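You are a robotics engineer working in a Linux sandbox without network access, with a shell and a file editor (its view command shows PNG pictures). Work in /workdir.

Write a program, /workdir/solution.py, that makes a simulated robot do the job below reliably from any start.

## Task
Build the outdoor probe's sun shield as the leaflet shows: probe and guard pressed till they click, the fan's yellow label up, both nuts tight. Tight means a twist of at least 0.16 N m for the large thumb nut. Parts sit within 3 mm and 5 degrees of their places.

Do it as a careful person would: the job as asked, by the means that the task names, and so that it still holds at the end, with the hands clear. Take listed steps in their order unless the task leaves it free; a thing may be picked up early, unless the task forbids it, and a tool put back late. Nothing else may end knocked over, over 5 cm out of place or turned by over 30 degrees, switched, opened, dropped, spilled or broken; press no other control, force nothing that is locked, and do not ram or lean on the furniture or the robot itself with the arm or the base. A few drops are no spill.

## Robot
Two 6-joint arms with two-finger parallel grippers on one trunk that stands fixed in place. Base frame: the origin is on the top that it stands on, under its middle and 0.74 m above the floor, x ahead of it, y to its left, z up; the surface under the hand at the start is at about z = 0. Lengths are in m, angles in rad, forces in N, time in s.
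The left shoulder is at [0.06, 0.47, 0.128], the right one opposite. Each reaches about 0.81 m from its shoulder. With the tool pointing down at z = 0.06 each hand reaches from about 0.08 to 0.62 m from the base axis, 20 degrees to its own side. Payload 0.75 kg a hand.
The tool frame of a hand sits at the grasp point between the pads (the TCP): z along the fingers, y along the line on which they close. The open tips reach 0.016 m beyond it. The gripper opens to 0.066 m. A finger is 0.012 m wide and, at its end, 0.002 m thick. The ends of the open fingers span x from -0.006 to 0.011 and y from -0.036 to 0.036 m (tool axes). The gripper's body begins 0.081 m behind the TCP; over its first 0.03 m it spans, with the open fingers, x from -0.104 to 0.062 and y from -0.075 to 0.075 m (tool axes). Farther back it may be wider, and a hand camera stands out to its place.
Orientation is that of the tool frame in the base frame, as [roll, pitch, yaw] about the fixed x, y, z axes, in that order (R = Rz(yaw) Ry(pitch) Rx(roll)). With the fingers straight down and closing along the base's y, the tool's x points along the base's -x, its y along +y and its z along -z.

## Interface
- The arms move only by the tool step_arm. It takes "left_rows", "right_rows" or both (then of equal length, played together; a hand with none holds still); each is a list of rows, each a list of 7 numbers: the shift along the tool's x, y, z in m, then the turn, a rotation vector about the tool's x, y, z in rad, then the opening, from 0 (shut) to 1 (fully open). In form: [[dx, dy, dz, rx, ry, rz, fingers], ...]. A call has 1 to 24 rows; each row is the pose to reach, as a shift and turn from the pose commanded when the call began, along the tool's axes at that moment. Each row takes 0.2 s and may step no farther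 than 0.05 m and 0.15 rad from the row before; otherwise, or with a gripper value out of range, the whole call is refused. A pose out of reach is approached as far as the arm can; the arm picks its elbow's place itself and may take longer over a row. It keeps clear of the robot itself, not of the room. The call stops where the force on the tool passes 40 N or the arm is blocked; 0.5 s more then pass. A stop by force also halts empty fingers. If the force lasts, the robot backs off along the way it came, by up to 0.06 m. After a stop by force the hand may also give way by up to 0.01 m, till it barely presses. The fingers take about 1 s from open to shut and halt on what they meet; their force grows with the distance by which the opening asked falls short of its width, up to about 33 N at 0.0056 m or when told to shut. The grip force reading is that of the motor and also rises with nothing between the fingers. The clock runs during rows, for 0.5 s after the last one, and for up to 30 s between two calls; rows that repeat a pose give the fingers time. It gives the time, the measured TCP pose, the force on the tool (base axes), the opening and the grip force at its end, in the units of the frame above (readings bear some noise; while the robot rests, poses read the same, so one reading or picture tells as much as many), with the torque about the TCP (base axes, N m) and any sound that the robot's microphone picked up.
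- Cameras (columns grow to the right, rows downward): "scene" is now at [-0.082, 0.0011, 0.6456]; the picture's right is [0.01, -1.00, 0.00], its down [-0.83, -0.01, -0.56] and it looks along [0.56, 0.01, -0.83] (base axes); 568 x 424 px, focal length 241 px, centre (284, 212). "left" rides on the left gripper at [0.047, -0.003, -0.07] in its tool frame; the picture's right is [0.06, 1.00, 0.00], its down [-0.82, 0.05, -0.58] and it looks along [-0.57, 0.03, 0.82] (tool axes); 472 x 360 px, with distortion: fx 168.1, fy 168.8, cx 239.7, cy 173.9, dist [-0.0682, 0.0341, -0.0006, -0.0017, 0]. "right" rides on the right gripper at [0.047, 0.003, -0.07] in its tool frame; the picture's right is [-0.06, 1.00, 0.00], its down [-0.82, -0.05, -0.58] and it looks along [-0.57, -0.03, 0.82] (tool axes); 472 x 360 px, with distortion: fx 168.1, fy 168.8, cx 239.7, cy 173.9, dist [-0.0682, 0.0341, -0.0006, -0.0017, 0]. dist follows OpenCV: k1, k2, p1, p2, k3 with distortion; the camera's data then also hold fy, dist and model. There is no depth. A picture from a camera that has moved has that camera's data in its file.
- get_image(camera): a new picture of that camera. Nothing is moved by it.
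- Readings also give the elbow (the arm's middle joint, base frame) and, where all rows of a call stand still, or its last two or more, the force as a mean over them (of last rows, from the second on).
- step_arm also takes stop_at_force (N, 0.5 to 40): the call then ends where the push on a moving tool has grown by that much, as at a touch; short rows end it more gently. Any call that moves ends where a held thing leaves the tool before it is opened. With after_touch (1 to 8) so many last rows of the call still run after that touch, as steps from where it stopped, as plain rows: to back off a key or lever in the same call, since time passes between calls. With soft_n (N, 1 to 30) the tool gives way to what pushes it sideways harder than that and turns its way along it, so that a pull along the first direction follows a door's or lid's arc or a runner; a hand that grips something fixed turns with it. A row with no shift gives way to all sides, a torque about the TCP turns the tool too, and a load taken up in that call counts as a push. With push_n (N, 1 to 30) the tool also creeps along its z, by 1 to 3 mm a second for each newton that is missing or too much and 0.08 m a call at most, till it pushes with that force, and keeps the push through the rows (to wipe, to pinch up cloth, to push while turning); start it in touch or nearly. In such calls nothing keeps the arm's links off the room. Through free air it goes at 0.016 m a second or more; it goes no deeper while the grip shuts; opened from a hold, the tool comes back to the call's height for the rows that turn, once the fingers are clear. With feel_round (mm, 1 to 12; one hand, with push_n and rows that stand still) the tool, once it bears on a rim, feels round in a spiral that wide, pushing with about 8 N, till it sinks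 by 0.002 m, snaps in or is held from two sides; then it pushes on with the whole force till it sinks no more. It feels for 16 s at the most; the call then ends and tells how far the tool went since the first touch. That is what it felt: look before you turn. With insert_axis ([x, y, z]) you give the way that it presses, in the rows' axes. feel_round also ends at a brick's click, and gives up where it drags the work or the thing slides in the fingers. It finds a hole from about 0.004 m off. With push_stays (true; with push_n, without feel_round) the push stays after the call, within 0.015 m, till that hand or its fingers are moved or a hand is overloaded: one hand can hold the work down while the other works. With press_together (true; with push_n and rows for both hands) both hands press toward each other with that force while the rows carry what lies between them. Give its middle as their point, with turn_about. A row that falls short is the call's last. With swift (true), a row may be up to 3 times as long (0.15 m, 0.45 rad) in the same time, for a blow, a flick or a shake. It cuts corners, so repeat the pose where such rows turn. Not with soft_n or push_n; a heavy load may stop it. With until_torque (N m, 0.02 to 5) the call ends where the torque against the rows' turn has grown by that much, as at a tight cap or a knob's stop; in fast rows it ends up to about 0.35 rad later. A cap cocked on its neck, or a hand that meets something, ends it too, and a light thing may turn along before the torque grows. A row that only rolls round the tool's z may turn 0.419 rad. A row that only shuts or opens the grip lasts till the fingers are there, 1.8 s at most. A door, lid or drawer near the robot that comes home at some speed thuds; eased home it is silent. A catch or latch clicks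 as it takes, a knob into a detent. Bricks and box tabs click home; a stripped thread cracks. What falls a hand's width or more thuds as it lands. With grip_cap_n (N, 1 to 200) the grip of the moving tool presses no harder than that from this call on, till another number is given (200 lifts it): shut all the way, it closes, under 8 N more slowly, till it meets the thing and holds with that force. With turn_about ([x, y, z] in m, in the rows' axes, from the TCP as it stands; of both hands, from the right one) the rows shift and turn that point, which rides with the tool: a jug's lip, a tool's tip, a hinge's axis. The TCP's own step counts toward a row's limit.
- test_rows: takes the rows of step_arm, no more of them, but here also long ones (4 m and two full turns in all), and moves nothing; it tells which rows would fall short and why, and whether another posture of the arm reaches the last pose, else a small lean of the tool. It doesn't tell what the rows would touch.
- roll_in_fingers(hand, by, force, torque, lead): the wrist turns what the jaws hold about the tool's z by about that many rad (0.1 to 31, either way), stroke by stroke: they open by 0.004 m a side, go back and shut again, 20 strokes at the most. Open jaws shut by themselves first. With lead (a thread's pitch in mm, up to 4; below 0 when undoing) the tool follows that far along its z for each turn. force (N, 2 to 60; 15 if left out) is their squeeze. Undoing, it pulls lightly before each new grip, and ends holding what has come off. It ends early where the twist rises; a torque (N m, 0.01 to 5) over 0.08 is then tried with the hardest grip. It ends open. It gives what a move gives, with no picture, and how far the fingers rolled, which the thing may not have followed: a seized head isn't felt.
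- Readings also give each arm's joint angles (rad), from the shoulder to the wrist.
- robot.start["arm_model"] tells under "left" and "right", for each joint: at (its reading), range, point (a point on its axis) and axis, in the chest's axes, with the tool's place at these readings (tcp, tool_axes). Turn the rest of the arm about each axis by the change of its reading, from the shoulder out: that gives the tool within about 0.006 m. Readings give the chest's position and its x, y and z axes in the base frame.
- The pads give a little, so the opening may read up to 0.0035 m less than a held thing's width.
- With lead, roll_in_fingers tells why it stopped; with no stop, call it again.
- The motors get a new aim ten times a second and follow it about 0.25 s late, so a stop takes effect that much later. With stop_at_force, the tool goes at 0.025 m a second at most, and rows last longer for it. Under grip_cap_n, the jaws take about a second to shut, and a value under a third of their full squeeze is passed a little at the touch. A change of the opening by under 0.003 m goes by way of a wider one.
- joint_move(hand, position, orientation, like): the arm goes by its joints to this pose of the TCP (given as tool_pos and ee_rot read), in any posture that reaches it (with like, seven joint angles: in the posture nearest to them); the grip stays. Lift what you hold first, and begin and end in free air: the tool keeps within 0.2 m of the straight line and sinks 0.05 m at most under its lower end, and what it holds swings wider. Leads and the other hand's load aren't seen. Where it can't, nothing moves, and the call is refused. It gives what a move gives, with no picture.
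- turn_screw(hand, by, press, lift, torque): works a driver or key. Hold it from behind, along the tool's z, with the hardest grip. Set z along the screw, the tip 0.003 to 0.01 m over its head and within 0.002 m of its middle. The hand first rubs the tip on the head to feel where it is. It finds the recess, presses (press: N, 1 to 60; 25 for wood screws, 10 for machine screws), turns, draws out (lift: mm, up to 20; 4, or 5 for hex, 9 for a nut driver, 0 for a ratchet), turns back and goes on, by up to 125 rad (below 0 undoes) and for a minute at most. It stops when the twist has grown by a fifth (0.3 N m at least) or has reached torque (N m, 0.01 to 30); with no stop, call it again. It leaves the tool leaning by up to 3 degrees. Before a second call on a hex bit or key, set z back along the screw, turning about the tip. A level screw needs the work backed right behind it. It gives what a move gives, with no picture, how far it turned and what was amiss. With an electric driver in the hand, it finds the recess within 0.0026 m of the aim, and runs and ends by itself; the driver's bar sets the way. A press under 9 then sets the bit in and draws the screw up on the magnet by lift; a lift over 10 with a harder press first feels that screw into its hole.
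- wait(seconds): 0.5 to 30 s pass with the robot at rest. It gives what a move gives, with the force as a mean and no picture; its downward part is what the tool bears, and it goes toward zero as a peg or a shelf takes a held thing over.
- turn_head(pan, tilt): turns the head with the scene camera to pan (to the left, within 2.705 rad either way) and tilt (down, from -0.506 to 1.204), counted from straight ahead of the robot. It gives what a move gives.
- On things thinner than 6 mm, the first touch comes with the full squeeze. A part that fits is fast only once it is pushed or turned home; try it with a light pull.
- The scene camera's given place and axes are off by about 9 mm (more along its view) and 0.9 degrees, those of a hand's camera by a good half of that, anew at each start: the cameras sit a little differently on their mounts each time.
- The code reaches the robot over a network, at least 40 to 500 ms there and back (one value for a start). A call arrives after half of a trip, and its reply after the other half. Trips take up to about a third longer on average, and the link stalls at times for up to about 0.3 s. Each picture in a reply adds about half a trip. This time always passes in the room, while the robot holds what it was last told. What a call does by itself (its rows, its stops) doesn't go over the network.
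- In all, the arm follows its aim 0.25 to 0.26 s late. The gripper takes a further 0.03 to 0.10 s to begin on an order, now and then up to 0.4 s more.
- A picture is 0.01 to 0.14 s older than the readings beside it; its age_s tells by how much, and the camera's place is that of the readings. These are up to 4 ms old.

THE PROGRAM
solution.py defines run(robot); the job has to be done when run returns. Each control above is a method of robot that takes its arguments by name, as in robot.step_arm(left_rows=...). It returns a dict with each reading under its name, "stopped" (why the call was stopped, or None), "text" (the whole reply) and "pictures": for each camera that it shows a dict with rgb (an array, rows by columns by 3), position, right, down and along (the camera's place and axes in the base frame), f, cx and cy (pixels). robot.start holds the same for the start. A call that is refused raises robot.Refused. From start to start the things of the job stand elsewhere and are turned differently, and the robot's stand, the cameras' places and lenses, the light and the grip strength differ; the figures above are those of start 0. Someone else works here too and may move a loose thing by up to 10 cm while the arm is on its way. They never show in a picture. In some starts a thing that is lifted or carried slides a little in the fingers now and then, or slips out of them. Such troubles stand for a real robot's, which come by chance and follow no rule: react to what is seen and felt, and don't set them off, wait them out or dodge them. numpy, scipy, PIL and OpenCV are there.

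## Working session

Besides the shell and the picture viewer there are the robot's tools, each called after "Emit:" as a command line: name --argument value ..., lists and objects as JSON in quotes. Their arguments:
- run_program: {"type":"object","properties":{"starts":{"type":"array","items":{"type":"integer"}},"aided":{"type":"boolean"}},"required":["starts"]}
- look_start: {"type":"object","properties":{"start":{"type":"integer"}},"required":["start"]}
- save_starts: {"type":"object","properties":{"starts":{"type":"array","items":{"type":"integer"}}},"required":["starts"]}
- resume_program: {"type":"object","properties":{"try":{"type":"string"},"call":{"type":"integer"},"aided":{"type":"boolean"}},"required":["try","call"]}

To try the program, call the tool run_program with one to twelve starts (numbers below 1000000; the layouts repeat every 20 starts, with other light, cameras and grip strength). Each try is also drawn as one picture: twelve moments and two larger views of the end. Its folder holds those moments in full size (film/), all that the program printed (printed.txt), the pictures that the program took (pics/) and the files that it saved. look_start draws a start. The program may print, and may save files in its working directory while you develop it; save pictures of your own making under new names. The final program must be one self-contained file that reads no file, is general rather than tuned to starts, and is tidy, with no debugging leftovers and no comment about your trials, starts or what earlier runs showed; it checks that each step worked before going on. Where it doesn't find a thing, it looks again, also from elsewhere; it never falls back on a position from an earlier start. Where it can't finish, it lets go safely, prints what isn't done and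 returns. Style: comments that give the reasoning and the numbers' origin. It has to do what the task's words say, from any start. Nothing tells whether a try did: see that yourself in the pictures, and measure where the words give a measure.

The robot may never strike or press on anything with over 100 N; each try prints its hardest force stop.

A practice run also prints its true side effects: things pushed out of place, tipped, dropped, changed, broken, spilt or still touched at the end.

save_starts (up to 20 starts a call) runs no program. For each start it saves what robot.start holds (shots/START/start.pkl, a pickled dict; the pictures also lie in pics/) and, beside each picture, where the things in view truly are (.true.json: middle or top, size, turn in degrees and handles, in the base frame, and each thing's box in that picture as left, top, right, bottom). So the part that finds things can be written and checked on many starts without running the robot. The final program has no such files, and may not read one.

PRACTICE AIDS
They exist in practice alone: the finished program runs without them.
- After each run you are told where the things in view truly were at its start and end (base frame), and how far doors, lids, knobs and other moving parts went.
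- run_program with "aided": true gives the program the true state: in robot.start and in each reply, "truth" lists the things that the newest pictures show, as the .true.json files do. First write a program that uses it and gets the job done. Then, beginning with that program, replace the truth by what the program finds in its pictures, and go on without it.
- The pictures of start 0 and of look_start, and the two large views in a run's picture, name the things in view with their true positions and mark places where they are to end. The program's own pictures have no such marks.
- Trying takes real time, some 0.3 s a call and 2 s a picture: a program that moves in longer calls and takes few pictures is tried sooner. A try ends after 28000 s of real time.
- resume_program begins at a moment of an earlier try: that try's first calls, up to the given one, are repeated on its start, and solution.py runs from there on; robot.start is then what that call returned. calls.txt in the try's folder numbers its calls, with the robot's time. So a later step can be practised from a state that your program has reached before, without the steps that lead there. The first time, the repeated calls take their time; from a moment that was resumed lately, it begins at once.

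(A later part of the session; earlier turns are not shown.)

Emit:
run_program --starts '[308,309,310,311,312,313,314,315,316,317]'

```text
start 308: the program ran to its end; ended at 1530 s after 784 calls; force stops 0; side effects: none; picture: runs/041_start308/film.png
truly, at the start (base frame, m): shield foot middle [0.386, 0.132, 0.073], turned 86.0 degrees; louvre ring middle [0.295, 0.44, 0.012], turned -90.0 degrees; short spacer middle [0.431, -0.033, 0.013], turned -154.0 degrees; short spacer middle [0.099, -0.252, 0.008], turned -8.0 degrees; louvre ring middle [0.294, 0.3, 0.012], turned -90.0 degrees; short spacer middle [0.375, -0.207, 0.013], turned 117.0 degrees; short spacer middle [0.43, 0.004, 0.008], turned -9.0 degrees; louvre ring middle [0.435, 0.439, 0.012], turned -90.0 degrees; short spacer middle [0.633, -0.192, 0.008], turned -60.0 degrees; fan deck middle [0.434, 0.299, 0.017], turned -90.0 degrees; small fan middle [0.446, -0.121, 0.015], turned -167.0 degrees; shield roof middle [0.164, 0.094, 0.014], turned -96.0 degrees; long spacer middle [0.081, -0.099, 0.019], turned -65.0 degrees; long spacer middle [0.312, -0.252, 0.024], turned -84.0 degrees; long probe middle [0.203, -0.174, 0.022], turned -52.0 degrees; sintered probe guard middle [0.465, -0.301, 0.013], turned 158.0 degrees
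truly, at the end (base frame, m): shield foot middle [0.381, 0.131, 0.073], turned 82.0 degrees; louvre ring middle [0.381, 0.131, 0.032], turned -98.0 degrees; louvre ring middle [0.381, 0.131, 0.05], turned -99.0 degrees; louvre ring middle [0.381, 0.131, 0.069], turned -98.0 degrees; fan deck middle [0.381, 0.132, 0.092], turned -98.0 degrees; shield roof middle [0.381, 0.131, 0.135], turned -98.0 degrees; large thumb nut middle [0.386, 0.169, 0.141], turned 102.0 degrees; large thumb nut middle [0.376, 0.094, 0.141], turned 102.0 degrees; green t-shirt middle [0.307, -0.488, 0.039], its own corners (two of the hem, then the upper outer ends) [[0.388, -0.493, 0.006], [0.312, -0.511, 0.005], [0.291, -0.39, 0.005], [0.368, -0.561, 0.007]], the middle of its top edge [0.215, -0.435, 0.006], 17% lying open; washing basket middle [0.422, -0.478, 0.043], turned -90.0 degrees; orange t-shirt middle [0.514, -0.459, 0.039], its own corners (two of the hem, then the upper outer ends) [[0.49, -0.399, 0.005], [0.537, -0.45, 0.005], [0.504, -0.567, 0.005], [0.475, -0.484, 0.005]], the middle of its top edge [0.493, -0.475, 0.081], 17% lying open; green parts board middle [0.364, 0.369, 0.005], turned -90.0 degrees; blue plug middle [0.319, 0.69, 0.006], turned 90.0 degrees; red plug middle [0.277, 0.702, 0.006], turned 90.0 degrees; green plug middle [0.193, 0.695, 0.006], turned 90.0 degrees; orange plug middle [0.235, 0.73, 0.006], turned 90.0 degrees
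Setback: the fan is not as it was
A thumb nut has taken a twist of 0.31 N m.
A thumb nut has taken a twist of 0.42 N m.
A thumb nut has taken a twist of 0.32 N m.
The sun shield is built.

start 309: the program ran to its end; ended at 1600 s after 756 calls; force stops 0; side effects: none; picture: runs/041_start309/film.png
truly, at the start (base frame, m): shield foot middle [0.373, 0.114, 0.073], turned -88.0 degrees; louvre ring middle [0.27, 0.438, 0.012], turned -91.0 degrees; short spacer middle [0.133, -0.102, 0.008], turned -87.0 degrees; short spacer middle [0.409, -0.266, 0.013], turned 126.0 degrees; louvre ring middle [0.268, 0.298, 0.012], turned -91.0 degrees; short spacer middle [0.41, -0.307, 0.008], turned -165.0 degrees; louvre ring middle [0.41, 0.436, 0.012], turned -91.0 degrees; short spacer middle [0.162, -0.248, 0.008], turned 2.0 degrees; short spacer middle [0.601, -0.157, 0.008], turned 164.0 degrees; fan deck middle [0.408, 0.296, 0.017], turned -91.0 degrees; small fan middle [0.581, -0.22, 0.01], turned 89.0 degrees; shield roof middle [0.432, -0.083, 0.019], turned -90.0 degrees; long spacer middle [0.492, 0.029, 0.019], turned -101.0 degrees; long spacer middle [0.31, -0.015, 0.024], turned -98.0 degrees; long probe middle [0.231, -0.213, 0.027], turned 9.0 degrees; sintered probe guard middle [0.433, 0.007, 0.013], turned -30.0 degrees
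truly, at the end (base frame, m): shield foot middle [0.373, 0.117, 0.073], turned -89.0 degrees; louvre ring middle [0.373, 0.116, 0.032], turned -89.0 degrees; louvre ring middle [0.373, 0.116, 0.05], turned -89.0 degrees; louvre ring middle [0.373, 0.116, 0.069], turned -89.0 degrees; fan deck middle [0.374, 0.116, 0.092], turned -89.0 degrees; shield roof middle [0.374, 0.117, 0.135], turned -89.0 degrees; large thumb nut middle [0.372, 0.155, 0.141], turned 159.0 degrees; large thumb nut middle [0.373, 0.079, 0.141], turned -20.0 degrees; green t-shirt middle [0.307, -0.488, 0.039], its own corners (two of the hem, then the upper outer ends) [[0.388, -0.492, 0.006], [0.312, -0.511, 0.005], [0.291, -0.39, 0.005], [0.368, -0.561, 0.007]], the middle of its top edge [0.215, -0.435, 0.006], 17% lying open; washing basket middle [0.422, -0.478, 0.043], turned -90.0 degrees; green parts board middle [0.343, 0.367, 0.005], turned -91.0 degrees; orange t-shirt middle [0.514, -0.459, 0.039], its own corners (two of the hem, then the upper outer ends) [[0.49, -0.399, 0.005], [0.537, -0.45, 0.005], [0.504, -0.566, 0.005], [0.476, -0.483, 0.005]], the middle of its top edge [0.493, -0.475, 0.081], 17% lying open; blue plug middle [0.319, 0.69, 0.006], turned 90.0 degrees; red plug middle [0.277, 0.702, 0.006], turned 90.0 degrees; green plug middle [0.193, 0.695, 0.006], turned 90.0 degrees; orange plug middle [0.235, 0.73, 0.006], turned 90.0 degrees
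Setback: the short spacer is not as it was
A thumb nut has taken a twist of 0.29 N m.
A thumb nut has taken a twist of 0.28 N m.
A thumb nut has taken a twist of 0.28 N m.
The sun shield is built.

start 310: the program ran to its end; ended at 1552 s after 787 calls; force stops 0; side effects: none; picture: runs/041_start310/film.png
truly, at the start (base frame, m): shield foot middle [0.404, 0.121, 0.073], turned -88.0 degrees; louvre ring middle [0.293, 0.444, 0.012], turned -88.0 degrees; short spacer middle [0.254, -0.045, 0.013], turned 30.0 degrees; short spacer middle [0.318, -0.307, 0.008], turned 59.0 degrees; louvre ring middle [0.297, 0.304, 0.012], turned -88.0 degrees; short spacer middle [0.392, -0.282, 0.013], turned -150.0 degrees; short spacer middle [0.555, -0.24, 0.008], turned -67.0 degrees; louvre ring middle [0.433, 0.448, 0.012], turned -88.0 degrees; short spacer middle [0.167, -0.121, 0.008], turned 124.0 degrees; fan deck middle [0.437, 0.308, 0.017], turned -88.0 degrees; small fan middle [0.362, -0.213, 0.015], turned 118.0 degrees; shield roof middle [0.432, -0.083, 0.019], turned -90.0 degrees; long spacer middle [0.511, 0.004, 0.019], turned -19.0 degrees; long spacer middle [0.454, -0.206, 0.024], turned 61.0 degrees; long probe middle [0.27, 0.198, 0.022], turned -156.0 degrees; sintered probe guard middle [0.287, -0.256, 0.018], turned 1.0 degrees
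truly, at the end (base frame, m): shield foot middle [0.404, 0.124, 0.073], turned -86.0 degrees; louvre ring middle [0.404, 0.125, 0.032], turned 94.0 degrees; louvre ring middle [0.403, 0.125, 0.05], turned -86.0 degrees; louvre ring middle [0.404, 0.124, 0.069], turned -86.0 degrees; fan deck middle [0.404, 0.125, 0.092], turned -86.0 degrees; shield roof middle [0.404, 0.125, 0.135], turned -86.0 degrees; large thumb nut middle [0.401, 0.162, 0.141], turned -112.0 degrees; large thumb nut middle [0.406, 0.086, 0.141], turned -154.0 degrees; green t-shirt middle [0.307, -0.488, 0.039], its own corners (two of the hem, then the upper outer ends) [[0.388, -0.493, 0.006], [0.312, -0.511, 0.005], [0.291, -0.39, 0.005], [0.368, -0.561, 0.007]], the middle of its top edge [0.215, -0.435, 0.006], 17% lying open; washing basket middle [0.422, -0.478, 0.043], turned -90.0 degrees; green parts board middle [0.365, 0.376, 0.005], turned -89.0 degrees; orange t-shirt middle [0.514, -0.459, 0.039], its own corners (two of the hem, then the upper outer ends) [[0.49, -0.399, 0.005], [0.537, -0.45, 0.005], [0.504, -0.567, 0.005], [0.475, -0.484, 0.005]], the middle of its top edge [0.493, -0.475, 0.081], 17% lying open; blue plug middle [0.319, 0.69, 0.006], turned 90.0 degrees; red plug middle [0.277, 0.702, 0.006], turned 90.0 degrees; green plug middle [0.193, 0.695, 0.006], turned 90.0 degrees; orange plug middle [0.235, 0.73, 0.006], turned 90.0 degrees
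Setback: the short spacer is not as it was
A thumb nut has taken a twist of 0.33 N m.
A thumb nut has taken a twist of 0.28 N m.
A thumb nut has taken a twist of 0.42 N m.
The sun shield is built.

start 311: the program ran to its end; ended at 1410 s after 704 calls; force stops 0; side effects: none; picture: runs/041_start311/film.png
truly, at the start (base frame, m): shield foot middle [0.312, 0.114, 0.073], turned -145.0 degrees; louvre ring middle [0.291, 0.448, 0.012], turned -89.0 degrees; short spacer middle [0.141, 0.153, 0.008], turned -64.0 degrees; short spacer middle [0.083, -0.091, 0.008], turned 159.0 degrees; louvre ring middle [0.294, 0.308, 0.012], turned -89.0 degrees; short spacer middle [0.265, -0.131, 0.013], turned -53.0 degrees; short spacer middle [0.552, -0.221, 0.008], turned -169.0 degrees; louvre ring middle [0.431, 0.451, 0.012], turned -89.0 degrees; short spacer middle [0.199, 0.118, 0.008], turned 101.0 degrees; short spacer middle [0.143, -0.107, 0.008], turned 26.0 degrees; fan deck middle [0.434, 0.311, 0.017], turned -89.0 degrees; small fan middle [0.139, -0.023, 0.01], turned 16.0 degrees; shield roof middle [0.432, -0.083, 0.019], turned -90.0 degrees; long spacer middle [0.507, 0.156, 0.019], turned 73.0 degrees; long spacer middle [0.336, -0.209, 0.024], turned -71.0 degrees; long probe middle [0.497, 0.023, 0.022], turned 125.0 degrees
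truly, at the end (base frame, m): shield foot middle [0.309, 0.116, 0.073], turned -145.0 degrees; louvre ring middle [0.31, 0.115, 0.032], turned 35.0 degrees; louvre ring middle [0.31, 0.116, 0.05], turned 35.0 degrees; louvre ring middle [0.309, 0.116, 0.069], turned 35.0 degrees; fan deck middle [0.31, 0.116, 0.092], turned 35.0 degrees; shield roof middle [0.309, 0.115, 0.135], turned -145.0 degrees; large thumb nut middle [0.34, 0.138, 0.141], turned -176.0 degrees; large thumb nut middle [0.278, 0.094, 0.141], turned -152.0 degrees; green t-shirt middle [0.307, -0.488, 0.039], its own corners (two of the hem, then the upper outer ends) [[0.388, -0.493, 0.006], [0.312, -0.511, 0.005], [0.291, -0.39, 0.005], [0.368, -0.561, 0.007]], the middle of its top edge [0.215, -0.435, 0.006], 17% lying open; washing basket middle [0.422, -0.478, 0.043], turned -90.0 degrees; green parts board middle [0.363, 0.38, 0.005], turned -89.0 degrees; orange t-shirt middle [0.514, -0.459, 0.039], its own corners (two of the hem, then the upper outer ends) [[0.49, -0.399, 0.005], [0.537, -0.45, 0.005], [0.504, -0.567, 0.005], [0.475, -0.484, 0.005]], the middle of its top edge [0.493, -0.475, 0.081], 17% lying open; blue plug middle [0.319, 0.69, 0.006], turned 90.0 degrees; red plug middle [0.277, 0.702, 0.006], turned 90.0 degrees; green parts board middle [0.368, -0.147, 0.008], turned -90.0 degrees
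Setback: the short spacer is not as it was
A thumb nut has taken a twist of 0.31 N m.
Setback: the fingers do not get hold of the thumb nut
Setback: the fingers do not get hold of the thumb nut
A thumb nut has taken a twist of 0.28 N m.
A thumb nut has taken a twist of 0.28 N m.
The sun shield is built.

start 312: the program ran to its end; ended at 707 s after 306 calls; force stops 0; side effects: none; picture: runs/041_start312/film.png
truly, at the start (base frame, m): shield foot middle [0.381, 0.134, 0.073], turned -91.0 degrees; louvre ring middle [0.274, 0.455, 0.012], turned -93.0 degrees; short spacer middle [0.363, -0.202, 0.013], turned 33.0 degrees; short spacer middle [0.279, 0.065, 0.008], turned 121.0 degrees; louvre ring middle [0.267, 0.315, 0.012], turned -93.0 degrees; short spacer middle [0.622, -0.154, 0.008], turned 87.0 degrees; short spacer middle [0.14, -0.29, 0.008], turned 52.0 degrees; louvre ring middle [0.414, 0.448, 0.012], turned -93.0 degrees; short spacer middle [0.215, -0.002, 0.008], turned -119.0 degrees; short spacer middle [0.132, 0.103, 0.008], turned -26.0 degrees; fan deck middle [0.407, 0.308, 0.017], turned -93.0 degrees; small fan middle [0.407, -0.249, 0.015], turned -43.0 degrees; shield roof middle [0.444, -0.098, 0.019], turned -102.0 degrees; long spacer middle [0.435, 0.006, 0.019], turned -79.0 degrees; long spacer middle [0.537, -0.142, 0.019], turned 114.0 degrees; long probe middle [0.478, 0.081, 0.022], turned 59.0 degrees
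truly, at the end (base frame, m): shield foot middle [0.381, 0.134, 0.073], turned -91.0 degrees; louvre ring middle [0.382, 0.133, 0.032], turned 89.0 degrees; short spacer middle [0.363, -0.202, 0.013], turned 33.0 degrees; short spacer middle [0.123, 0.306, 0.006], turned -109.0 degrees; louvre ring middle [0.267, 0.315, 0.012], turned -93.0 degrees; short spacer middle [0.14, -0.29, 0.008], turned 52.0 degrees; louvre ring middle [0.414, 0.448, 0.012], turned -93.0 degrees; short spacer middle [0.215, -0.002, 0.008], turned -119.0 degrees; short spacer middle [0.382, 0.171, 0.047], turned 21.0 degrees; fan deck middle [0.407, 0.308, 0.017], turned -93.0 degrees; small fan middle [0.407, -0.249, 0.015], turned -43.0 degrees; shield roof middle [0.444, -0.098, 0.019], turned -102.0 degrees; long spacer middle [0.435, 0.006, 0.019], turned -79.0 degrees; long spacer middle [0.537, -0.142, 0.019], turned 114.0 degrees; long probe middle [0.381, 0.134, 0.041], turned 148.0 degrees; sintered probe guard middle [0.38, 0.134, 0.057], turned 43.0 degrees
Setback: the short spacer has slipped out of the fingers
Setback: there is no free way for the hand
Setback: there is no free way for the hand
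Setback: there is no free way for the hand
Setback: there is no free way for the hand
Setback: there is no free way for the hand
Setback: there is no free way for the hand
Setback: there is no free way for the hand
Setback: there is no free way for the hand
Setback: there is no free way for the hand
Setback: there is no free way for the hand
Setback: there is no free way for the hand
Setback: there is no free way for the hand
Setback: there is no free way for the hand
Not done: the short spacer is not on, the louvre ring is not on, the short spacer is not on, the short spacer is not on, the louvre ring is not on, the short spacer is not on, the short spacer is not on, the fan deck is not on, the fan is not on, the long spacer is not on, the long spacer is not on, the roof is not on, the thumb nut is not on, the thumb nut is not on, the nuts are not both tight

start 313: the program ran to its end; ended at 1884 s after 834 calls; force stops 0; side effects: none; picture: runs/041_start313/film.png
truly, at the start (base frame, m): shield foot middle [0.357, 0.061, 0.073], turned 158.0 degrees; louvre ring middle [0.304, 0.39, 0.012], turned -92.0 degrees; short spacer middle [0.095, -0.324, 0.008], turned 4.0 degrees; short spacer middle [0.243, -0.228, 0.013], turned 122.0 degrees; louvre ring middle [0.3, 0.25, 0.012], turned -92.0 degrees; short spacer middle [0.327, -0.351, 0.008], turned 2.0 degrees; louvre ring middle [0.444, 0.386, 0.012], turned -92.0 degrees; short spacer middle [0.426, -0.328, 0.013], turned -150.0 degrees; short spacer middle [0.197, -0.137, 0.008], turned -151.0 degrees; fan deck middle [0.44, 0.246, 0.017], turned -92.0 degrees; small fan middle [0.264, -0.281, 0.015], turned -155.0 degrees; shield roof middle [0.429, -0.148, 0.019], turned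 127.0 degrees; long spacer middle [0.481, -0.014, 0.019], turned 83.0 degrees; long spacer middle [0.389, -0.352, 0.019], turned -73.0 degrees; long probe middle [0.23, 0.076, 0.022], turned 149.0 degrees; sintered probe guard middle [0.291, -0.213, 0.018], turned -59.0 degrees
truly, at the end (base frame, m): shield foot middle [0.353, 0.061, 0.073], turned 152.0 degrees; louvre ring middle [0.354, 0.061, 0.032], turned -28.0 degrees; louvre ring middle [0.354, 0.06, 0.05], turned -28.0 degrees; louvre ring middle [0.354, 0.061, 0.069], turned 152.0 degrees; fan deck middle [0.354, 0.061, 0.092], turned -28.0 degrees; shield roof middle [0.354, 0.061, 0.135], turned 152.0 degrees; large thumb nut middle [0.387, 0.043, 0.141], turned 8.0 degrees; large thumb nut middle [0.32, 0.078, 0.141], turned 63.0 degrees; green t-shirt middle [0.307, -0.538, 0.039], its own corners (two of the hem, then the upper outer ends) [[0.388, -0.543, 0.006], [0.312, -0.561, 0.005], [0.291, -0.44, 0.005], [0.368, -0.611, 0.007]], the middle of its top edge [0.215, -0.485, 0.006], 17% lying open; washing basket middle [0.422, -0.528, 0.043], turned -90.0 degrees; orange t-shirt middle [0.514, -0.509, 0.039], its own corners (two of the hem, then the upper outer ends) [[0.49, -0.449, 0.005], [0.537, -0.5, 0.005], [0.504, -0.617, 0.005], [0.475, -0.534, 0.005]], the middle of its top edge [0.493, -0.525, 0.081], 17% lying open; green parts board middle [0.372, 0.318, 0.005], turned -92.0 degrees; blue plug middle [0.319, 0.64, 0.006], turned 90.0 degrees; red plug middle [0.277, 0.652, 0.006], turned 90.0 degrees; green plug middle [0.193, 0.645, 0.006], turned 90.0 degrees; orange plug middle [0.235, 0.68, 0.006], turned 90.0 degrees
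A thumb nut has taken a twist of 0.33 N m.
A thumb nut has taken a twist of 0.31 N m.
A thumb nut has taken a twist of 0.35 N m.
The sun shield is built.

start 314: the program ran to its end; ended at 1595 s after 778 calls; force stops 0; side effects: none; picture: runs/041_start314/film.png
truly, at the start (base frame, m): shield foot middle [0.367, 0.107, 0.073], turned -90.0 degrees; louvre ring middle [0.289, 0.445, 0.012], turned -90.0 degrees; short spacer middle [0.234, 0.135, 0.008], turned 172.0 degrees; short spacer middle [0.341, 0.004, 0.008], turned 137.0 degrees; louvre ring middle [0.289, 0.305, 0.012], turned -90.0 degrees; short spacer middle [0.32, -0.069, 0.013], turned -141.0 degrees; short spacer middle [0.297, -0.131, 0.013], turned 24.0 degrees; louvre ring middle [0.429, 0.446, 0.012], turned -90.0 degrees; short spacer middle [0.276, -0.026, 0.013], turned -131.0 degrees; fan deck middle [0.429, 0.306, 0.017], turned -90.0 degrees; small fan middle [0.154, -0.289, 0.01], turned -62.0 degrees; shield roof middle [0.433, -0.101, 0.019], turned -143.0 degrees; long spacer middle [0.508, 0.127, 0.019], turned 116.0 degrees; long spacer middle [0.396, -0.216, 0.024], turned -24.0 degrees; long probe middle [0.264, -0.111, 0.027], turned -107.0 degrees; sintered probe guard middle [0.59, -0.148, 0.013], turned 123.0 degrees
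truly, at the end (base frame, m): shield foot middle [0.37, 0.114, 0.073], turned -93.0 degrees; louvre ring middle [0.369, 0.113, 0.032], turned -93.0 degrees; louvre ring middle [0.37, 0.113, 0.05], turned -93.0 degrees; louvre ring middle [0.37, 0.113, 0.069], turned -93.0 degrees; fan deck middle [0.37, 0.114, 0.092], turned -93.0 degrees; shield roof middle [0.37, 0.114, 0.135], turned -93.0 degrees; large thumb nut middle [0.372, 0.152, 0.141], turned -10.0 degrees; large thumb nut middle [0.368, 0.076, 0.141], turned -167.0 degrees; green t-shirt middle [0.307, -0.488, 0.039], its own corners (two of the hem, then the upper outer ends) [[0.388, -0.492, 0.006], [0.312, -0.511, 0.005], [0.291, -0.39, 0.005], [0.368, -0.561, 0.007]], the middle of its top edge [0.215, -0.435, 0.006], 17% lying open; washing basket middle [0.422, -0.478, 0.043], turned -90.0 degrees; green parts board middle [0.359, 0.375, 0.005], turned -90.0 degrees; orange t-shirt middle [0.514, -0.459, 0.039], its own corners (two of the hem, then the upper outer ends) [[0.49, -0.399, 0.005], [0.537, -0.45, 0.005], [0.504, -0.566, 0.005], [0.476, -0.483, 0.005]], the middle of its top edge [0.493, -0.475, 0.081], 17% lying open; blue plug middle [0.319, 0.69, 0.006], turned 90.0 degrees; red plug middle [0.277, 0.702, 0.006], turned 90.0 degrees; green plug middle [0.193, 0.695, 0.006], turned 90.0 degrees; orange plug middle [0.235, 0.73, 0.006], turned 90.0 degrees
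Setback: the probe guard is not as it was
Setback: the fingers do not get hold of the short spacer
Setback: the fingers do not get hold of the short spacer
A thumb nut has taken a twist of 0.29 N m.
A thumb nut has taken a twist of 0.36 N m.
A thumb nut has taken a twist of 0.35 N m.
The sun shield is built.

start 315: the program ran to its end; ended at 1323 s after 572 calls; force stops 0; side effects: none; picture: runs/041_start315/film.png
truly, at the start (base frame, m): shield foot middle [0.44, 0.108, 0.073], turned -106.0 degrees; louvre ring middle [0.301, 0.464, 0.012], turned -95.0 degrees; short spacer middle [0.365, -0.173, 0.013], turned -157.0 degrees; short spacer middle [0.306, -0.305, 0.008], turned -36.0 degrees; louvre ring middle [0.289, 0.325, 0.012], turned -95.0 degrees; short spacer middle [0.252, 0.025, 0.008], turned -108.0 degrees; short spacer middle [0.295, -0.076, 0.013], turned 120.0 degrees; louvre ring middle [0.44, 0.452, 0.012], turned -95.0 degrees; short spacer middle [0.113, -0.245, 0.008], turned 142.0 degrees; short spacer middle [0.568, -0.205, 0.008], turned 27.0 degrees; fan deck middle [0.428, 0.313, 0.017], turned -95.0 degrees; small fan middle [0.306, -0.22, 0.015], turned -10.0 degrees; shield roof middle [0.432, -0.083, 0.019], turned -90.0 degrees; long spacer middle [0.234, -0.211, 0.024], turned 11.0 degrees; long spacer middle [0.176, -0.142, 0.019], turned -39.0 degrees; sintered probe guard middle [0.214, 0.135, 0.013], turned -60.0 degrees
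truly, at the end (base frame, m): shield foot middle [0.44, 0.108, 0.073], turned -106.0 degrees; louvre ring middle [0.301, 0.464, 0.012], turned -95.0 degrees; short spacer middle [0.365, -0.173, 0.013], turned -157.0 degrees; louvre ring middle [0.289, 0.325, 0.012], turned -95.0 degrees; louvre ring middle [0.44, 0.452, 0.012], turned -95.0 degrees; short spacer middle [0.113, -0.245, 0.008], turned 142.0 degrees; short spacer middle [0.568, -0.205, 0.008], turned 27.0 degrees; fan deck middle [0.428, 0.313, 0.017], turned -95.0 degrees; small fan middle [0.306, -0.22, 0.015], turned -10.0 degrees; shield roof middle [0.432, -0.083, 0.019], turned -90.0 degrees; long spacer middle [0.234, -0.211, 0.024], turned 11.0 degrees; long spacer middle [0.176, -0.142, 0.019], turned -39.0 degrees; large thumb nut middle [0.118, -0.124, 0.007], turned -163.0 degrees; large thumb nut middle [0.255, 0.069, 0.007], turned -30.0 degrees; green t-shirt middle [0.307, -0.488, 0.039], its own corners (two of the hem, then the upper outer ends) [[0.388, -0.492, 0.006], [0.312, -0.511, 0.005], [0.291, -0.39, 0.005], [0.368, -0.561, 0.007]], the middle of its top edge [0.215, -0.435, 0.006], 17% lying open; washing basket middle [0.422, -0.478, 0.043], turned -90.0 degrees
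Setback: there is no free way for the hand
Setback: there is no free way for the hand
Setback: there is no free way for the hand
Setback: there is no free way for the hand
Setback: there is no free way for the hand
Setback: there is no free way for the hand
Setback: there is no free way for the hand
Setback: there is no free way for the hand
Setback: there is no free way for the hand
Setback: there is no free way for the hand
Setback: there is no free way for the hand
Setback: there is no free way for the hand
Setback: there is no free way for the hand
Setback: there is no free way for the hand
Not done: the probe is not on, the probe guard is not on, the louvre ring is not on, the short spacer is not on, the short spacer is not on, the louvre ring is not on, the short spacer is not on, the short spacer is not on, the louvre ring is not on, the short spacer is not on, the short spacer is not on, the fan deck is not on, the fan is not on, the long spacer is not on, the long spacer is not on, the roof is not on, the thumb nut is not on, the thumb nut is not on, the nuts are not both tight

start 316: the program ran to its end; ended at 2029 s after 928 calls; force stops 0; side effects: none; picture: runs/041_start316/film.png
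truly, at the start (base frame, m): shield foot middle [0.354, 0.101, 0.073], turned -105.0 degrees; louvre ring middle [0.292, 0.441, 0.012], turned -96.0 degrees; short spacer middle [0.239, 0.169, 0.008], turned -58.0 degrees; short spacer middle [0.282, -0.274, 0.013], turned 100.0 degrees; louvre ring middle [0.278, 0.302, 0.012], turned -96.0 degrees; short spacer middle [0.346, -0.243, 0.013], turned -13.0 degrees; short spacer middle [0.499, 0.076, 0.008], turned -116.0 degrees; louvre ring middle [0.431, 0.427, 0.012], turned -96.0 degrees; short spacer middle [0.107, -0.015, 0.008], turned 123.0 degrees; short spacer middle [0.284, -0.147, 0.013], turned 130.0 degrees; fan deck middle [0.417, 0.288, 0.017], turned -96.0 degrees; small fan middle [0.29, -0.045, 0.015], turned 0.0 degrees; shield roof middle [0.432, -0.083, 0.019], turned -90.0 degrees; long spacer middle [0.504, 0.005, 0.019], turned 144.0 degrees; long spacer middle [0.343, -0.307, 0.019], turned 33.0 degrees; long probe middle [0.185, 0.004, 0.022], turned 177.0 degrees
truly, at the end (base frame, m): shield foot middle [0.347, 0.102, 0.073], turned -111.0 degrees; louvre ring middle [0.347, 0.102, 0.032], turned -111.0 degrees; louvre ring middle [0.347, 0.102, 0.05], turned -111.0 degrees; louvre ring middle [0.347, 0.101, 0.069], turned -110.0 degrees; fan deck middle [0.347, 0.102, 0.092], turned -111.0 degrees; shield roof middle [0.347, 0.101, 0.135], turned -111.0 degrees; large thumb nut middle [0.333, 0.066, 0.141], turned 89.0 degrees; large thumb nut middle [0.36, 0.137, 0.141], turned 149.0 degrees; green t-shirt middle [0.307, -0.488, 0.039], its own corners (two of the hem, then the upper outer ends) [[0.388, -0.492, 0.006], [0.312, -0.511, 0.005], [0.291, -0.39, 0.005], [0.368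, -0.561, 0.007]], the middle of its top edge [0.215, -0.435, 0.006], 17% lying open; washing basket middle [0.422, -0.478, 0.043], turned -90.0 degrees; green parts board middle [0.355, 0.365, 0.005], turned -96.0 degrees; orange t-shirt middle [0.514, -0.459, 0.039], its own corners (two of the hem, then the upper outer ends) [[0.49, -0.399, 0.005], [0.537, -0.45, 0.005], [0.504, -0.566, 0.005], [0.476, -0.483, 0.005]], the middle of its top edge [0.493, -0.475, 0.081], 17% lying open; blue plug middle [0.319, 0.69, 0.006], turned 90.0 degrees; red plug middle [0.277, 0.702, 0.006], turned 90.0 degrees; green plug middle [0.193, 0.695, 0.006], turned 90.0 degrees; orange plug middle [0.235, 0.73, 0.006], turned 90.0 degrees
Setback: the thumb nut is not as it was
A thumb nut has taken a twist of 0.33 N m.
Setback: the thumb nut has slipped out of the fingers
Setback: the thumb nut has slipped out of the fingers
A thumb nut has taken a twist of 0.29 N m.
A thumb nut has taken a twist of 0.29 N m.
The sun shield is built.

start 317: the program ran to its end; ended at 1589 s after 825 calls; force stops 0; side effects: none; picture: runs/041_start317/film.png
truly, at the start (base frame, m): shield foot middle [0.386, 0.083, 0.073], turned -7.0 degrees; louvre ring middle [0.302, 0.449, 0.012], turned -92.0 degrees; short spacer middle [0.172, -0.252, 0.008], turned 79.0 degrees; short spacer middle [0.17, 0.0, 0.008], turned 8.0 degrees; louvre ring middle [0.161, 0.241, 0.007], turned -10.0 degrees; short spacer middle [0.346, -0.302, 0.008], turned -27.0 degrees; short spacer middle [0.505, 0.173, 0.008], turned -151.0 degrees; louvre ring middle [0.442, 0.445, 0.012], turned -92.0 degrees; short spacer middle [0.375, -0.27, 0.013], turned 37.0 degrees; short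 spacer middle [0.349, -0.051, 0.013], turned 22.0 degrees; fan deck middle [0.438, 0.305, 0.017], turned -92.0 degrees; small fan middle [0.29, -0.066, 0.015], turned -158.0 degrees; shield roof middle [0.432, -0.083, 0.019], turned -90.0 degrees; long spacer middle [0.278, -0.165, 0.024], turned 76.0 degrees; long spacer middle [0.432, -0.197, 0.024], turned -89.0 degrees; long probe middle [0.126, -0.121, 0.022], turned 37.0 degrees
truly, at the end (base frame, m): shield foot middle [0.386, 0.091, 0.073], turned -4.0 degrees; louvre ring middle [0.387, 0.09, 0.032], turned -4.0 degrees; louvre ring middle [0.386, 0.091, 0.05], turned -4.0 degrees; louvre ring middle [0.385, 0.091, 0.069], turned 176.0 degrees; fan deck middle [0.385, 0.091, 0.092], turned -4.0 degrees; shield roof middle [0.386, 0.091, 0.135], turned -4.0 degrees; large thumb nut middle [0.424, 0.088, 0.141], turned -7.0 degrees; large thumb nut middle [0.348, 0.093, 0.141], turned 122.0 degrees; green t-shirt middle [0.307, -0.488, 0.039], its own corners (two of the hem, then the upper outer ends) [[0.388, -0.493, 0.006], [0.312, -0.511, 0.005], [0.291, -0.39, 0.005], [0.368, -0.561, 0.007]], the middle of its top edge [0.215, -0.435, 0.006], 17% lying open; washing basket middle [0.422, -0.478, 0.043], turned -90.0 degrees; green parts board middle [0.37, 0.377, 0.005], turned -91.0 degrees; orange t-shirt middle [0.514, -0.459, 0.039], its own corners (two of the hem, then the upper outer ends) [[0.49, -0.399, 0.005], [0.537, -0.45, 0.005], [0.504, -0.567, 0.005], [0.475, -0.484, 0.005]], the middle of its top edge [0.493, -0.475, 0.081], 17% lying open; blue plug middle [0.319, 0.69, 0.006], turned 90.0 degrees; red plug middle [0.277, 0.702, 0.006], turned 90.0 degrees; green plug middle [0.193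, 0.695, 0.006], turned 90.0 degrees; orange plug middle [0.235, 0.73, 0.006], turned 90.0 degrees
Setback: the short spacer is not as it was
Setback: the thumb nut is not as it was
Setback: the thumb nut is not as it was
A thumb nut has taken a twist of 0.43 N m.
A thumb nut has taken a twist of 0.28 N m.
A thumb nut has taken a twist of 0.36 N m.
The sun shield is built.
```

```bash
cd /workdir; sed -n '/^class Room/,$p' src/50_room.py; sed -n '/def look_at_stack/,$p' src/65_survey.py; ls runs/041_start315/pics | grep png | tr '\n' ' ' | sed 's/.png//g' | cut -c1-700; echo; sed -n 50,100p runs/041_start315/calls.txt | awk '{printf "%s:%s:%s ",$1,$2,substr($4,1,4)}'; echo;  ls runs/041_start312/pics | grep png | tail -60| tr '\n' ' ' | sed 's/.png//g'; echo; tail -80 runs/041_start312/calls.txt | awk '{printf "%s:%s:%s ",$1,$2,substr($4,1,4)}'
```

```text
class Room:
    def __init__(self):
        self.stack, self.boards = Stack(), []
        self.loose, self.lost = [], []  # the parts still to go on; a lost one has its last known pose
        self.clutter = []  # spots where something else stands out, such as a board's own pegs and cups
        self.ruled_out = []  # spots where a part seemed to be and was not
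        self.furniture = np.zeros((0, 3))
        self.changes = np.zeros(TABLE.shape[:2])  # for each cell, how new it looked at the last look round
        self.disturbed = False  # whether things may no longer be where they were seen

    def lose(self, part):
        self.loose = [other for other in self.loose if other is not part]
        self.lost.append(part)
        self.disturbed = True

    def times_ruled_out(self, part):
        return sum(length(spot - part.middle) < 0.012 for spot in self.ruled_out)

    def odds(self, part):
        """What speaks for a part being just so, in the measure of its likeness.

        What has fallen or was moved makes its place look new; what is not new stands upright.
        """
        others = self.loose + [Part(other.kind, self.stack.pose @ other.pose) for other in self.stack.fitted]
        taken = any(length(other.middle - part.middle) < 9 * MM and (other.kind in PLATES) == (part.kind in PLATES)
                    for other in others)
        return (0.5 * min(under(self.changes, part), 0.6) - 0.02 * part.tipped - 0.03 * (tilt_of(part.pose) > 45 * DEG)
                - 0.25 * self.times_ruled_out(part) - taken)

    def inside_rim(self, points):
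        """How far points lie inside the edge of a board; below 0 on the wood."""
        depths = [BOARD_HALF - abs(apply(inverse(board), points)[..., :2]).max(-1) for board in self.boards]
        return np.max(depths, 0, initial=-1)

    def ground(self, points):
        """How high the wood, a board or a loose plate lies below these points."""
        heights = BOARD_FLOOR * (self.inside_rim(points) > 0)
        for part in self.loose:
            if part.kind in PLATES:
                heights = np.maximum(heights, (part.position[2] + PLATE_TOP) * (part.gap_to(points) < -5 * MM))
        return heights

    def on_ground(self, point):
        return upright(*point[:2], self.ground(point))

    def obstacles(self, but=None):
        pegs = [hoop(7 * MM, 15 * MM, spot[:2]) for spot in self.clutter
                if self.inside_rim(spot) > 0.015 and all(part.gap_to(spot) > 0 for part in self.loose)]
        return np.vstack([TRUNK, self.furniture, self.stack.hull()] + [apply(board, RIM) for board in self.boards]
                         + pegs + [part.hull() for part in self.loose if part is not but])

    @staticmethod
    def gaps(points, poses, opening, load=None):
        """The least gaps on these poses: at the fingers with their load, and at the hand's body."""
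        near = np.vstack([apply(inverse(T), points[length(points - apply(T, -0.06 * UP)) < 0.18]) for T in poses])
        at_fingers = gap_to(near, finger_boxes(opening))
        at_body = min(gap_to(near, BODY_BOXES), min(apply(T, BODY_CORNERS)[:, 2].min() for T in poses) - BOARD_FLOOR)
        if load is not None:
            kind, hold = load
            near = apply(inverse(hold), near)
            at_fingers = min(at_fingers, gap_to(np.c_[length(near[:, :2]), near[:, 2]],
                                                np.array([[(-1, 0), (kind.radius, kind.height)]])))
        return np.array([at_fingers, at_body])

    @staticmethod
    def forearm_clear(arm, points, T):
        return length(points[points[:, 2] > 0.08, None] - arm.forearm(T)).min() > 0.05

    def in_sight(self, eye, point):
        """Whether the line of sight keeps out of the furniture, whose points lie up to 16 mm apart."""
        return KDTree(self.furniture).query(np.linspace(eye, point, 30)[:-4])[0].min() > 8 * MM

    def ease(self, arm, points, poses, opening, margin=8 * MM):
        """How well a straight way down suits an arm (more is better), or None if it cannot go it.

        The hand's body has to keep the margin: it sways by some millimetres on the way up.
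        """
        # Within 3 cm of its full stretch the arm does not follow small steps.
        if not (arm.reaches(poses[0], 0.03) and arm.reaches(poses[-1], 0.02)):
            return None
        if any(np.all(np.less(apart(poses[-1], T), (0.03, 20 * DEG))) for T in arm.barred):
            return None
        above = [shifted(poses[-1], UP * rise) for rise in np.arange(0.02, 0.13, 0.02)]
        gaps = self.gaps(points, poses + above, opening)
        if gaps[0] < 0 or gaps[1] < margin or not self.forearm_clear(arm, points, poses[0]):
            return None
        return (np.minimum(gaps, (6 * MM, 20 * MM)) @ (2, 1) + 0.3 * min(arm.spare_reach(poses[-1]), 0.045)
                - 1.5 * MM * abs(arm.joints_for(poses[0])[5]))

    def way_to(self, arm, goal, leaving, arriving):
        """Up, across and down to the goal, crossing at the lowest height that keeps 2 cm from everything; or None.

        The way always ends sinking by more than the joints' slack, so the hand is ready to sink on.
        """
        def through(poses, step):
            return [T for a, b in zip(poses, poses[1:]) for T in arm.line(a, b, step)]

        def gap_along(poses):
            opening = arm.opening if arm.load else max(arm.opening, arm.fingers)
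            return self.gaps(points, poses[:1] + through(poses, 0.015), opening,
                             arm.load and (arm.load.kind, arm.hold)).min()

        def climb(low, height, slant):
            """The first 3 cm go straight up, off a peg or a rod."""
            rest = max(height - apply(low, PINCH)[2] - 0.03, 0)
            bend = arm.raised(low, height - rest)
            return [low, bend, arm.raised(shifted(bend, slant * rest), height)]

        points, ways = self.obstacles(), []
        hanging = Part(arm.load.kind, arm.hold).hull() if arm.load else PINCH[None]
        lowest = apply(goal, PINCH)[2] + 0.02
        for height in sorted({max(lowest, height) for height in (0.07, 0.11, 0.15, 0.19, 0.22)}):
            up, down = climb(arm.goal, height, leaving), climb(goal, height, arriving)
            # Both ends were chosen with a free way up, give or take 3 mm; but it may bend where the reach ends.
            if all(gap_along(end) > -3 * MM or not slant.any() and gap_along(end[:1]) < MM
                   for end, slant in ((up, leaving), (down, arriving))):
                across = arm.sweep(up[-1], down[-1])
                gap = min([gap_along(up[-1:] + across)] + [apply(T, hanging)[:, 2].min() - BOARD_RIM for T in across])
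                ways.append((gap, through(up, 0.025) + across + through(down[::-1], 0.02)))
                if gap >= 0.02:
                    break
        gap, way = max(ways, key=lambda way: way[0], default=(0, None))
        return way if gap >= 6 * MM else None

    def travel(self, arm, goal):
        if arm.adrift:
            arm.anchor()
        way = next(filter(None, (self.way_to(arm, goal, *slants) for slants in SLANTS)), None)
        if way is None:
            arm.barred.append(goal)
            arm.slide(arm.raised(arm.goal, min(apply(arm.goal, PINCH)[2] + 0.03, 0.2)), 5 * MM)  # back the way it came
            raise Setback("there is no free way for the hand")
        arm.trim = np.zeros(3)
        if not arm.play(way[:-1] + [between(way[-2], goal, 0.7), goal]):
            if arm.reply["stopped"]:
                self.disturbed = True
            else:  # the robot would not let it go there
                arm.barred.append(goal)
            raise Setback("the arm was stopped on its way")
        arm.trim = -arm.miss(goal)
    def look_at_stack(self, aside=0.0, height=OVER_RODS):
        """From above the rods' tops and square to their line, both stand clear between the fingers."""
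        arm, stack = self.left, self.room.stack
        bearing = arm.bearing(stack.position)
        heading = bearing + wrap(yaw_of(stack.pose) + np.pi / 2 - bearing, np.pi) + aside
        arm.fingers = WIDEST
        self.go(arm, arm.raised(pinching(stack.position + rot_z(heading) @ (-0.015, 0, 0), heading, 12 * DEG), height))
        view = arm.look()
        stack.measured = self.measure_stack(view)
        return view

    def look_again(self):
        """See what is still where it was, and seek the rest all over the table, each time from elsewhere."""
        room = self.room
        scene, views = self.look_round((0.0, 0.3, -0.3)[self.rounds % 3])
        self.rounds += 1
        self.find_stack_and_boards(scene, views)
        views += [self.look_at_stack(aside, OVER_RODS + 0.02 * bool(aside)) for aside in (0.6, -0.6, 0.0)]
        self.take_stock(views)
        for part in list(room.lost):
            self.seek(part, views, scene)
        room.disturbed, self.left.barred, self.right.barred = False, [], []

    def find_stack_and_boards(self, scene, views):
        room, stack = self.room, self.room.stack
        fits = [settle(nearest_views(views, place[:3, 3], 6), stack.rims, [place], ON_THE_FLAT, (8, 5, 3, 2))
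                for place in [stack.pose] + find_discs(scene, stack.rims, 1)]
        self.turn_stack(views, fits[int(fits[1][0] > fits[0][0] + 0.15)][1])
        room.boards = [levelled(settle(views + [scene], board_shape, [board], ON_THE_FLAT, (8, 5, 3, 2))[1], 0.0)
                       for board in room.boards]

    def take_stock(self, views):
        """Note where table and stack (in the last view) have changed, and which parts have gone from there."""
        room, stack = self.room, self.room.stack
        for view, earlier in zip(views, self.first_views):
            view.earlier = earlier
        views[-1].earlier = self.stack_view or views[-1]
        beside = [view.without([stack.body()]) for view in views[:len(self.first_views)]]
        room.changes = np.where(length(TABLE - stack.position) < FOOT_RADIUS,
                                plan_of(views[-1:], newness, stack.top + 7 * MM),
                                plan_of(beside, newness, room.ground(TABLE) + 7 * MM))
        for part in room.loose:
            near, changed = nearest_views(beside, part.middle, 3), under(room.changes, part) > 0.3
            if near and changed and guess_at(near, part.kind, [part.pose], 2.4 * MM)[0] < SURELY_LIKE:
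                room.lose(part)

    def on_stack(self, part, views, half):
        """Matches for a part on a rod, in the middle or where the top looks new."""
        room, stack, kind = self.room, self.room.stack, part.kind
        top, new = length(TABLE - stack.position) < FOOT_RADIUS, cv2.GaussianBlur(room.changes, (0, 0), 2)
        spots = [stack.position] if kind in PLATES else peaks_of(new, top, 0.1, 8)
        spots += [part.middle] * int(part.gap_to(stack.position) < FOOT_RADIUS - kind.radius)
        ways = [way for spot in spots for way in ways_to_lie(kind, upright(*spot[:2], stack.top))]
        return (match_fallen(views, kind, stack.perches(kind), 1.2 * MM, lambda found: room.odds(found) + 0.1)
                + match_fallen(views, kind, ways, half, room.odds))

    def on_table(self, part, views, scene, half):
        room, kind = self.room, part.kind
        known = [other.hull() for other in room.loose if (other.kind in PLATES) == (kind in PLATES)]
        known.append(room.stack.body())
        views, standing = [view.without(known) for view in views], []
        if kind in PLATES:
            steps = span(2 * half * bool(scene), 2 * half)
            spots = list(part.middle + grid(steps, steps, [0]))
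            spots += [place[:3, 3] for place in find_discs(scene.without(known), plate_rim, 2)] if scene else []
        else:
            allowed = self.open_table & (part.gap_to(TABLE) < (1.0 if scene else 0.11))
            standing = (long_spacer_spots if kind is LONG else odd_spots)(views, allowed)
            new = cv2.GaussianBlur(room.changes, (0, 0), 2) if scene else 1.0
            odd = plan_of(views, oddness, room.ground(TABLE) + 7 * MM)
            spots = [part.middle] + peaks_of(new * odd, allowed, 0.1, 25 if scene else 8)
        ways = [way for spot in spots for way in ways_to_lie(kind, room.on_ground(spot))]
        ways += [ways_to_lie(kind, room.on_ground(spot))[0] for spot in standing]
        return match_fallen(views, kind, ways, half, room.odds)

    def seek(self, part, views, scene=None):
        """Look for a lost part, lying any way round: near where it last was, or with a scene everywhere.

        From afar the best match is worth a closer look; from close by it has to be a good one. Less will
        do just where the part was expected, and where it was ruled out and yet nothing matches better.
        """
        room, kind = self.room, part.kind
        half = 0.066 if kind in PLATES else max(5 * MM, 0.6 * kind.radius, 0.25 * kind.height)
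        matches = self.on_table(part, views, scene, half)
        if scene or part.gap_to(room.stack.position) < FOOT_RADIUS:
            matches += self.on_stack(part, views, half)
        score, found = max(matches, key=lambda match: match[0], default=(-np.inf, part))
        gone = length(found.middle - part.middle)
        least = FAINTLY_LIKE if scene else SURELY_LIKE - 0.12 * (gone < 5 * MM)
        if score + 0.3 * room.times_ruled_out(found) < least:
            return False
        if gone > 0.02:
            part.failed, part.examined = [], False
        part.pose = right_way_round(views, kind, found.pose)
        room.lost.remove(part)
        room.loose.append(part)
        return True
000_left 000_right 000_scene 008_scene 010_right 013_right 015_right 018_right 020_right 023_right 025_right 028_right 030_right 033_right 039_left 041_left 044_left 046_left 049_left 051_left 054_left 056_left 059_left 061_left 064_left 066_left 070_scene 072_right 075_right 077_right 079_right 082_right 084_right 086_right 089_right 091_right 096_left 099_left 101_left 103_left 106_left 108_left 110_left 114_scene 116_right 118_right 121_right 123_right 125_right 127_right 130_right 132_right 134_right 139_left 141_left 144_left 146_left 148_left 150_left 153_left 156_scene 158_right 160_right 162_right 164_right 167_right 169_right 171_right 173_right 175_right 180_left 182_left 184_left 

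50:104.8:get_ 51:108.8:step 52:109.2:get_ 53:144.9:step 54:147.4:step 55:147.8:get_ 56:151.8:step 57:152.1:get_ 58:156.8:step 59:157.1:get_ 60:160.2:step 61:160.5:get_ 62:163.8:step 63:164.1:get_ 64:167.5:step 65:167.9:get_ 66:171.7:step 67:172.1:get_ 68:175.3:step 69:175.7:get_ 70:179.3:step 71:179.6:get_ 72:183.5:step 73:183.8:get_ 74:189.7:step 75:192.2:step 76:197.2:step 77:197.6:get_ 78:201.0:step 79:201.4:get_ 80:205.0:step 81:205.4:get_ 82:208.4:step 83:208.7:get_ 84:212.8:step 85:213.1:get_ 86:217.0:step 87:217.3:get_ 88:223.6:step 89:223.9:get_ 90:227.1:step 91:232.4:step 92:232.7:get_ 93:236.8:step 94:237.1:get_ 95:241.8:step 96:242.1:get_ 97:245.1:step 98:245.4:get_ 99:248.7:step 100:249.0:get_ 
209_scene 211_right 213_right 215_right 217_right 221_scene 223_right 225_right 227_right 229_right 233_scene 235_right 237_right 239_right 241_right 245_scene 247_right 249_right 251_right 253_right 256_scene 258_right 260_right 262_right 264_right 267_scene 269_right 271_right 273_right 275_right 278_scene 280_right 282_right 284_right 286_right 289_scene 291_right 293_right 295_right 297_right 300_scene 302_right 304_right 306_right 308_right 311_scene 313_right 315_right 317_right 319_right 322_scene 324_right 326_right 328_right 330_right 333_scene 335_right 337_right 339_right 341_right 
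227:526.7:get_ 228:529.5:step 229:534.1:step 230:534.5:get_ 231:538.6:step 232:539.0:get_ 233:543.7:step 234:544.1:get_ 235:547.3:step 236:547.7:get_ 237:551.0:step 238:551.4:get_ 239:554.2:step 240:558.7:step 241:559.2:get_ 242:563.3:step 243:563.7:get_ 244:568.4:step 245:568.8:get_ 246:572.0:step 247:572.4:get_ 248:575.7:step 249:576.1:get_ 250:579.0:step 251:583.6:step 252:584.0:get_ 253:588.1:step 254:588.5:get_ 255:593.3:step 256:593.6:get_ 257:596.8:step 258:597.2:get_ 259:600.6:step 260:601.0:get_ 261:603.9:step 262:608.4:step 263:608.8:get_ 264:612.9:step 265:613.3:get_ 266:618.1:step 267:618.5:get_ 268:621.6:step 269:622.0:get_ 270:625.4:step 271:625.8:get_ 272:628.6:step 273:633.1:step 274:633.5:get_ 275:637.7:step 276:638.1:get_ 277:642.8:step 278:643.2:get_ 279:646.3:step 280:646.7:get_ 281:650.0:step 282:650.4:get_ 283:653.2:step 284:657.8:step 285:658.2:get_ 286:662.3:step 287:662.7:get_ 288:667.4:step 289:667.8:get_ 290:671.0:step 291:671.3:get_ 292:674.7:step 293:675.1:get_ 294:677.9:step 295:682.5:step 296:682.9:get_ 297:687.0:step 298:687.4:get_ 299:692.2:step 300:692.5:get_ 301:695.7:step 302:696.1:get_ 303:699.4:step 304:699.8:get_ 305:702.7:step 306:707.3:step 
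```

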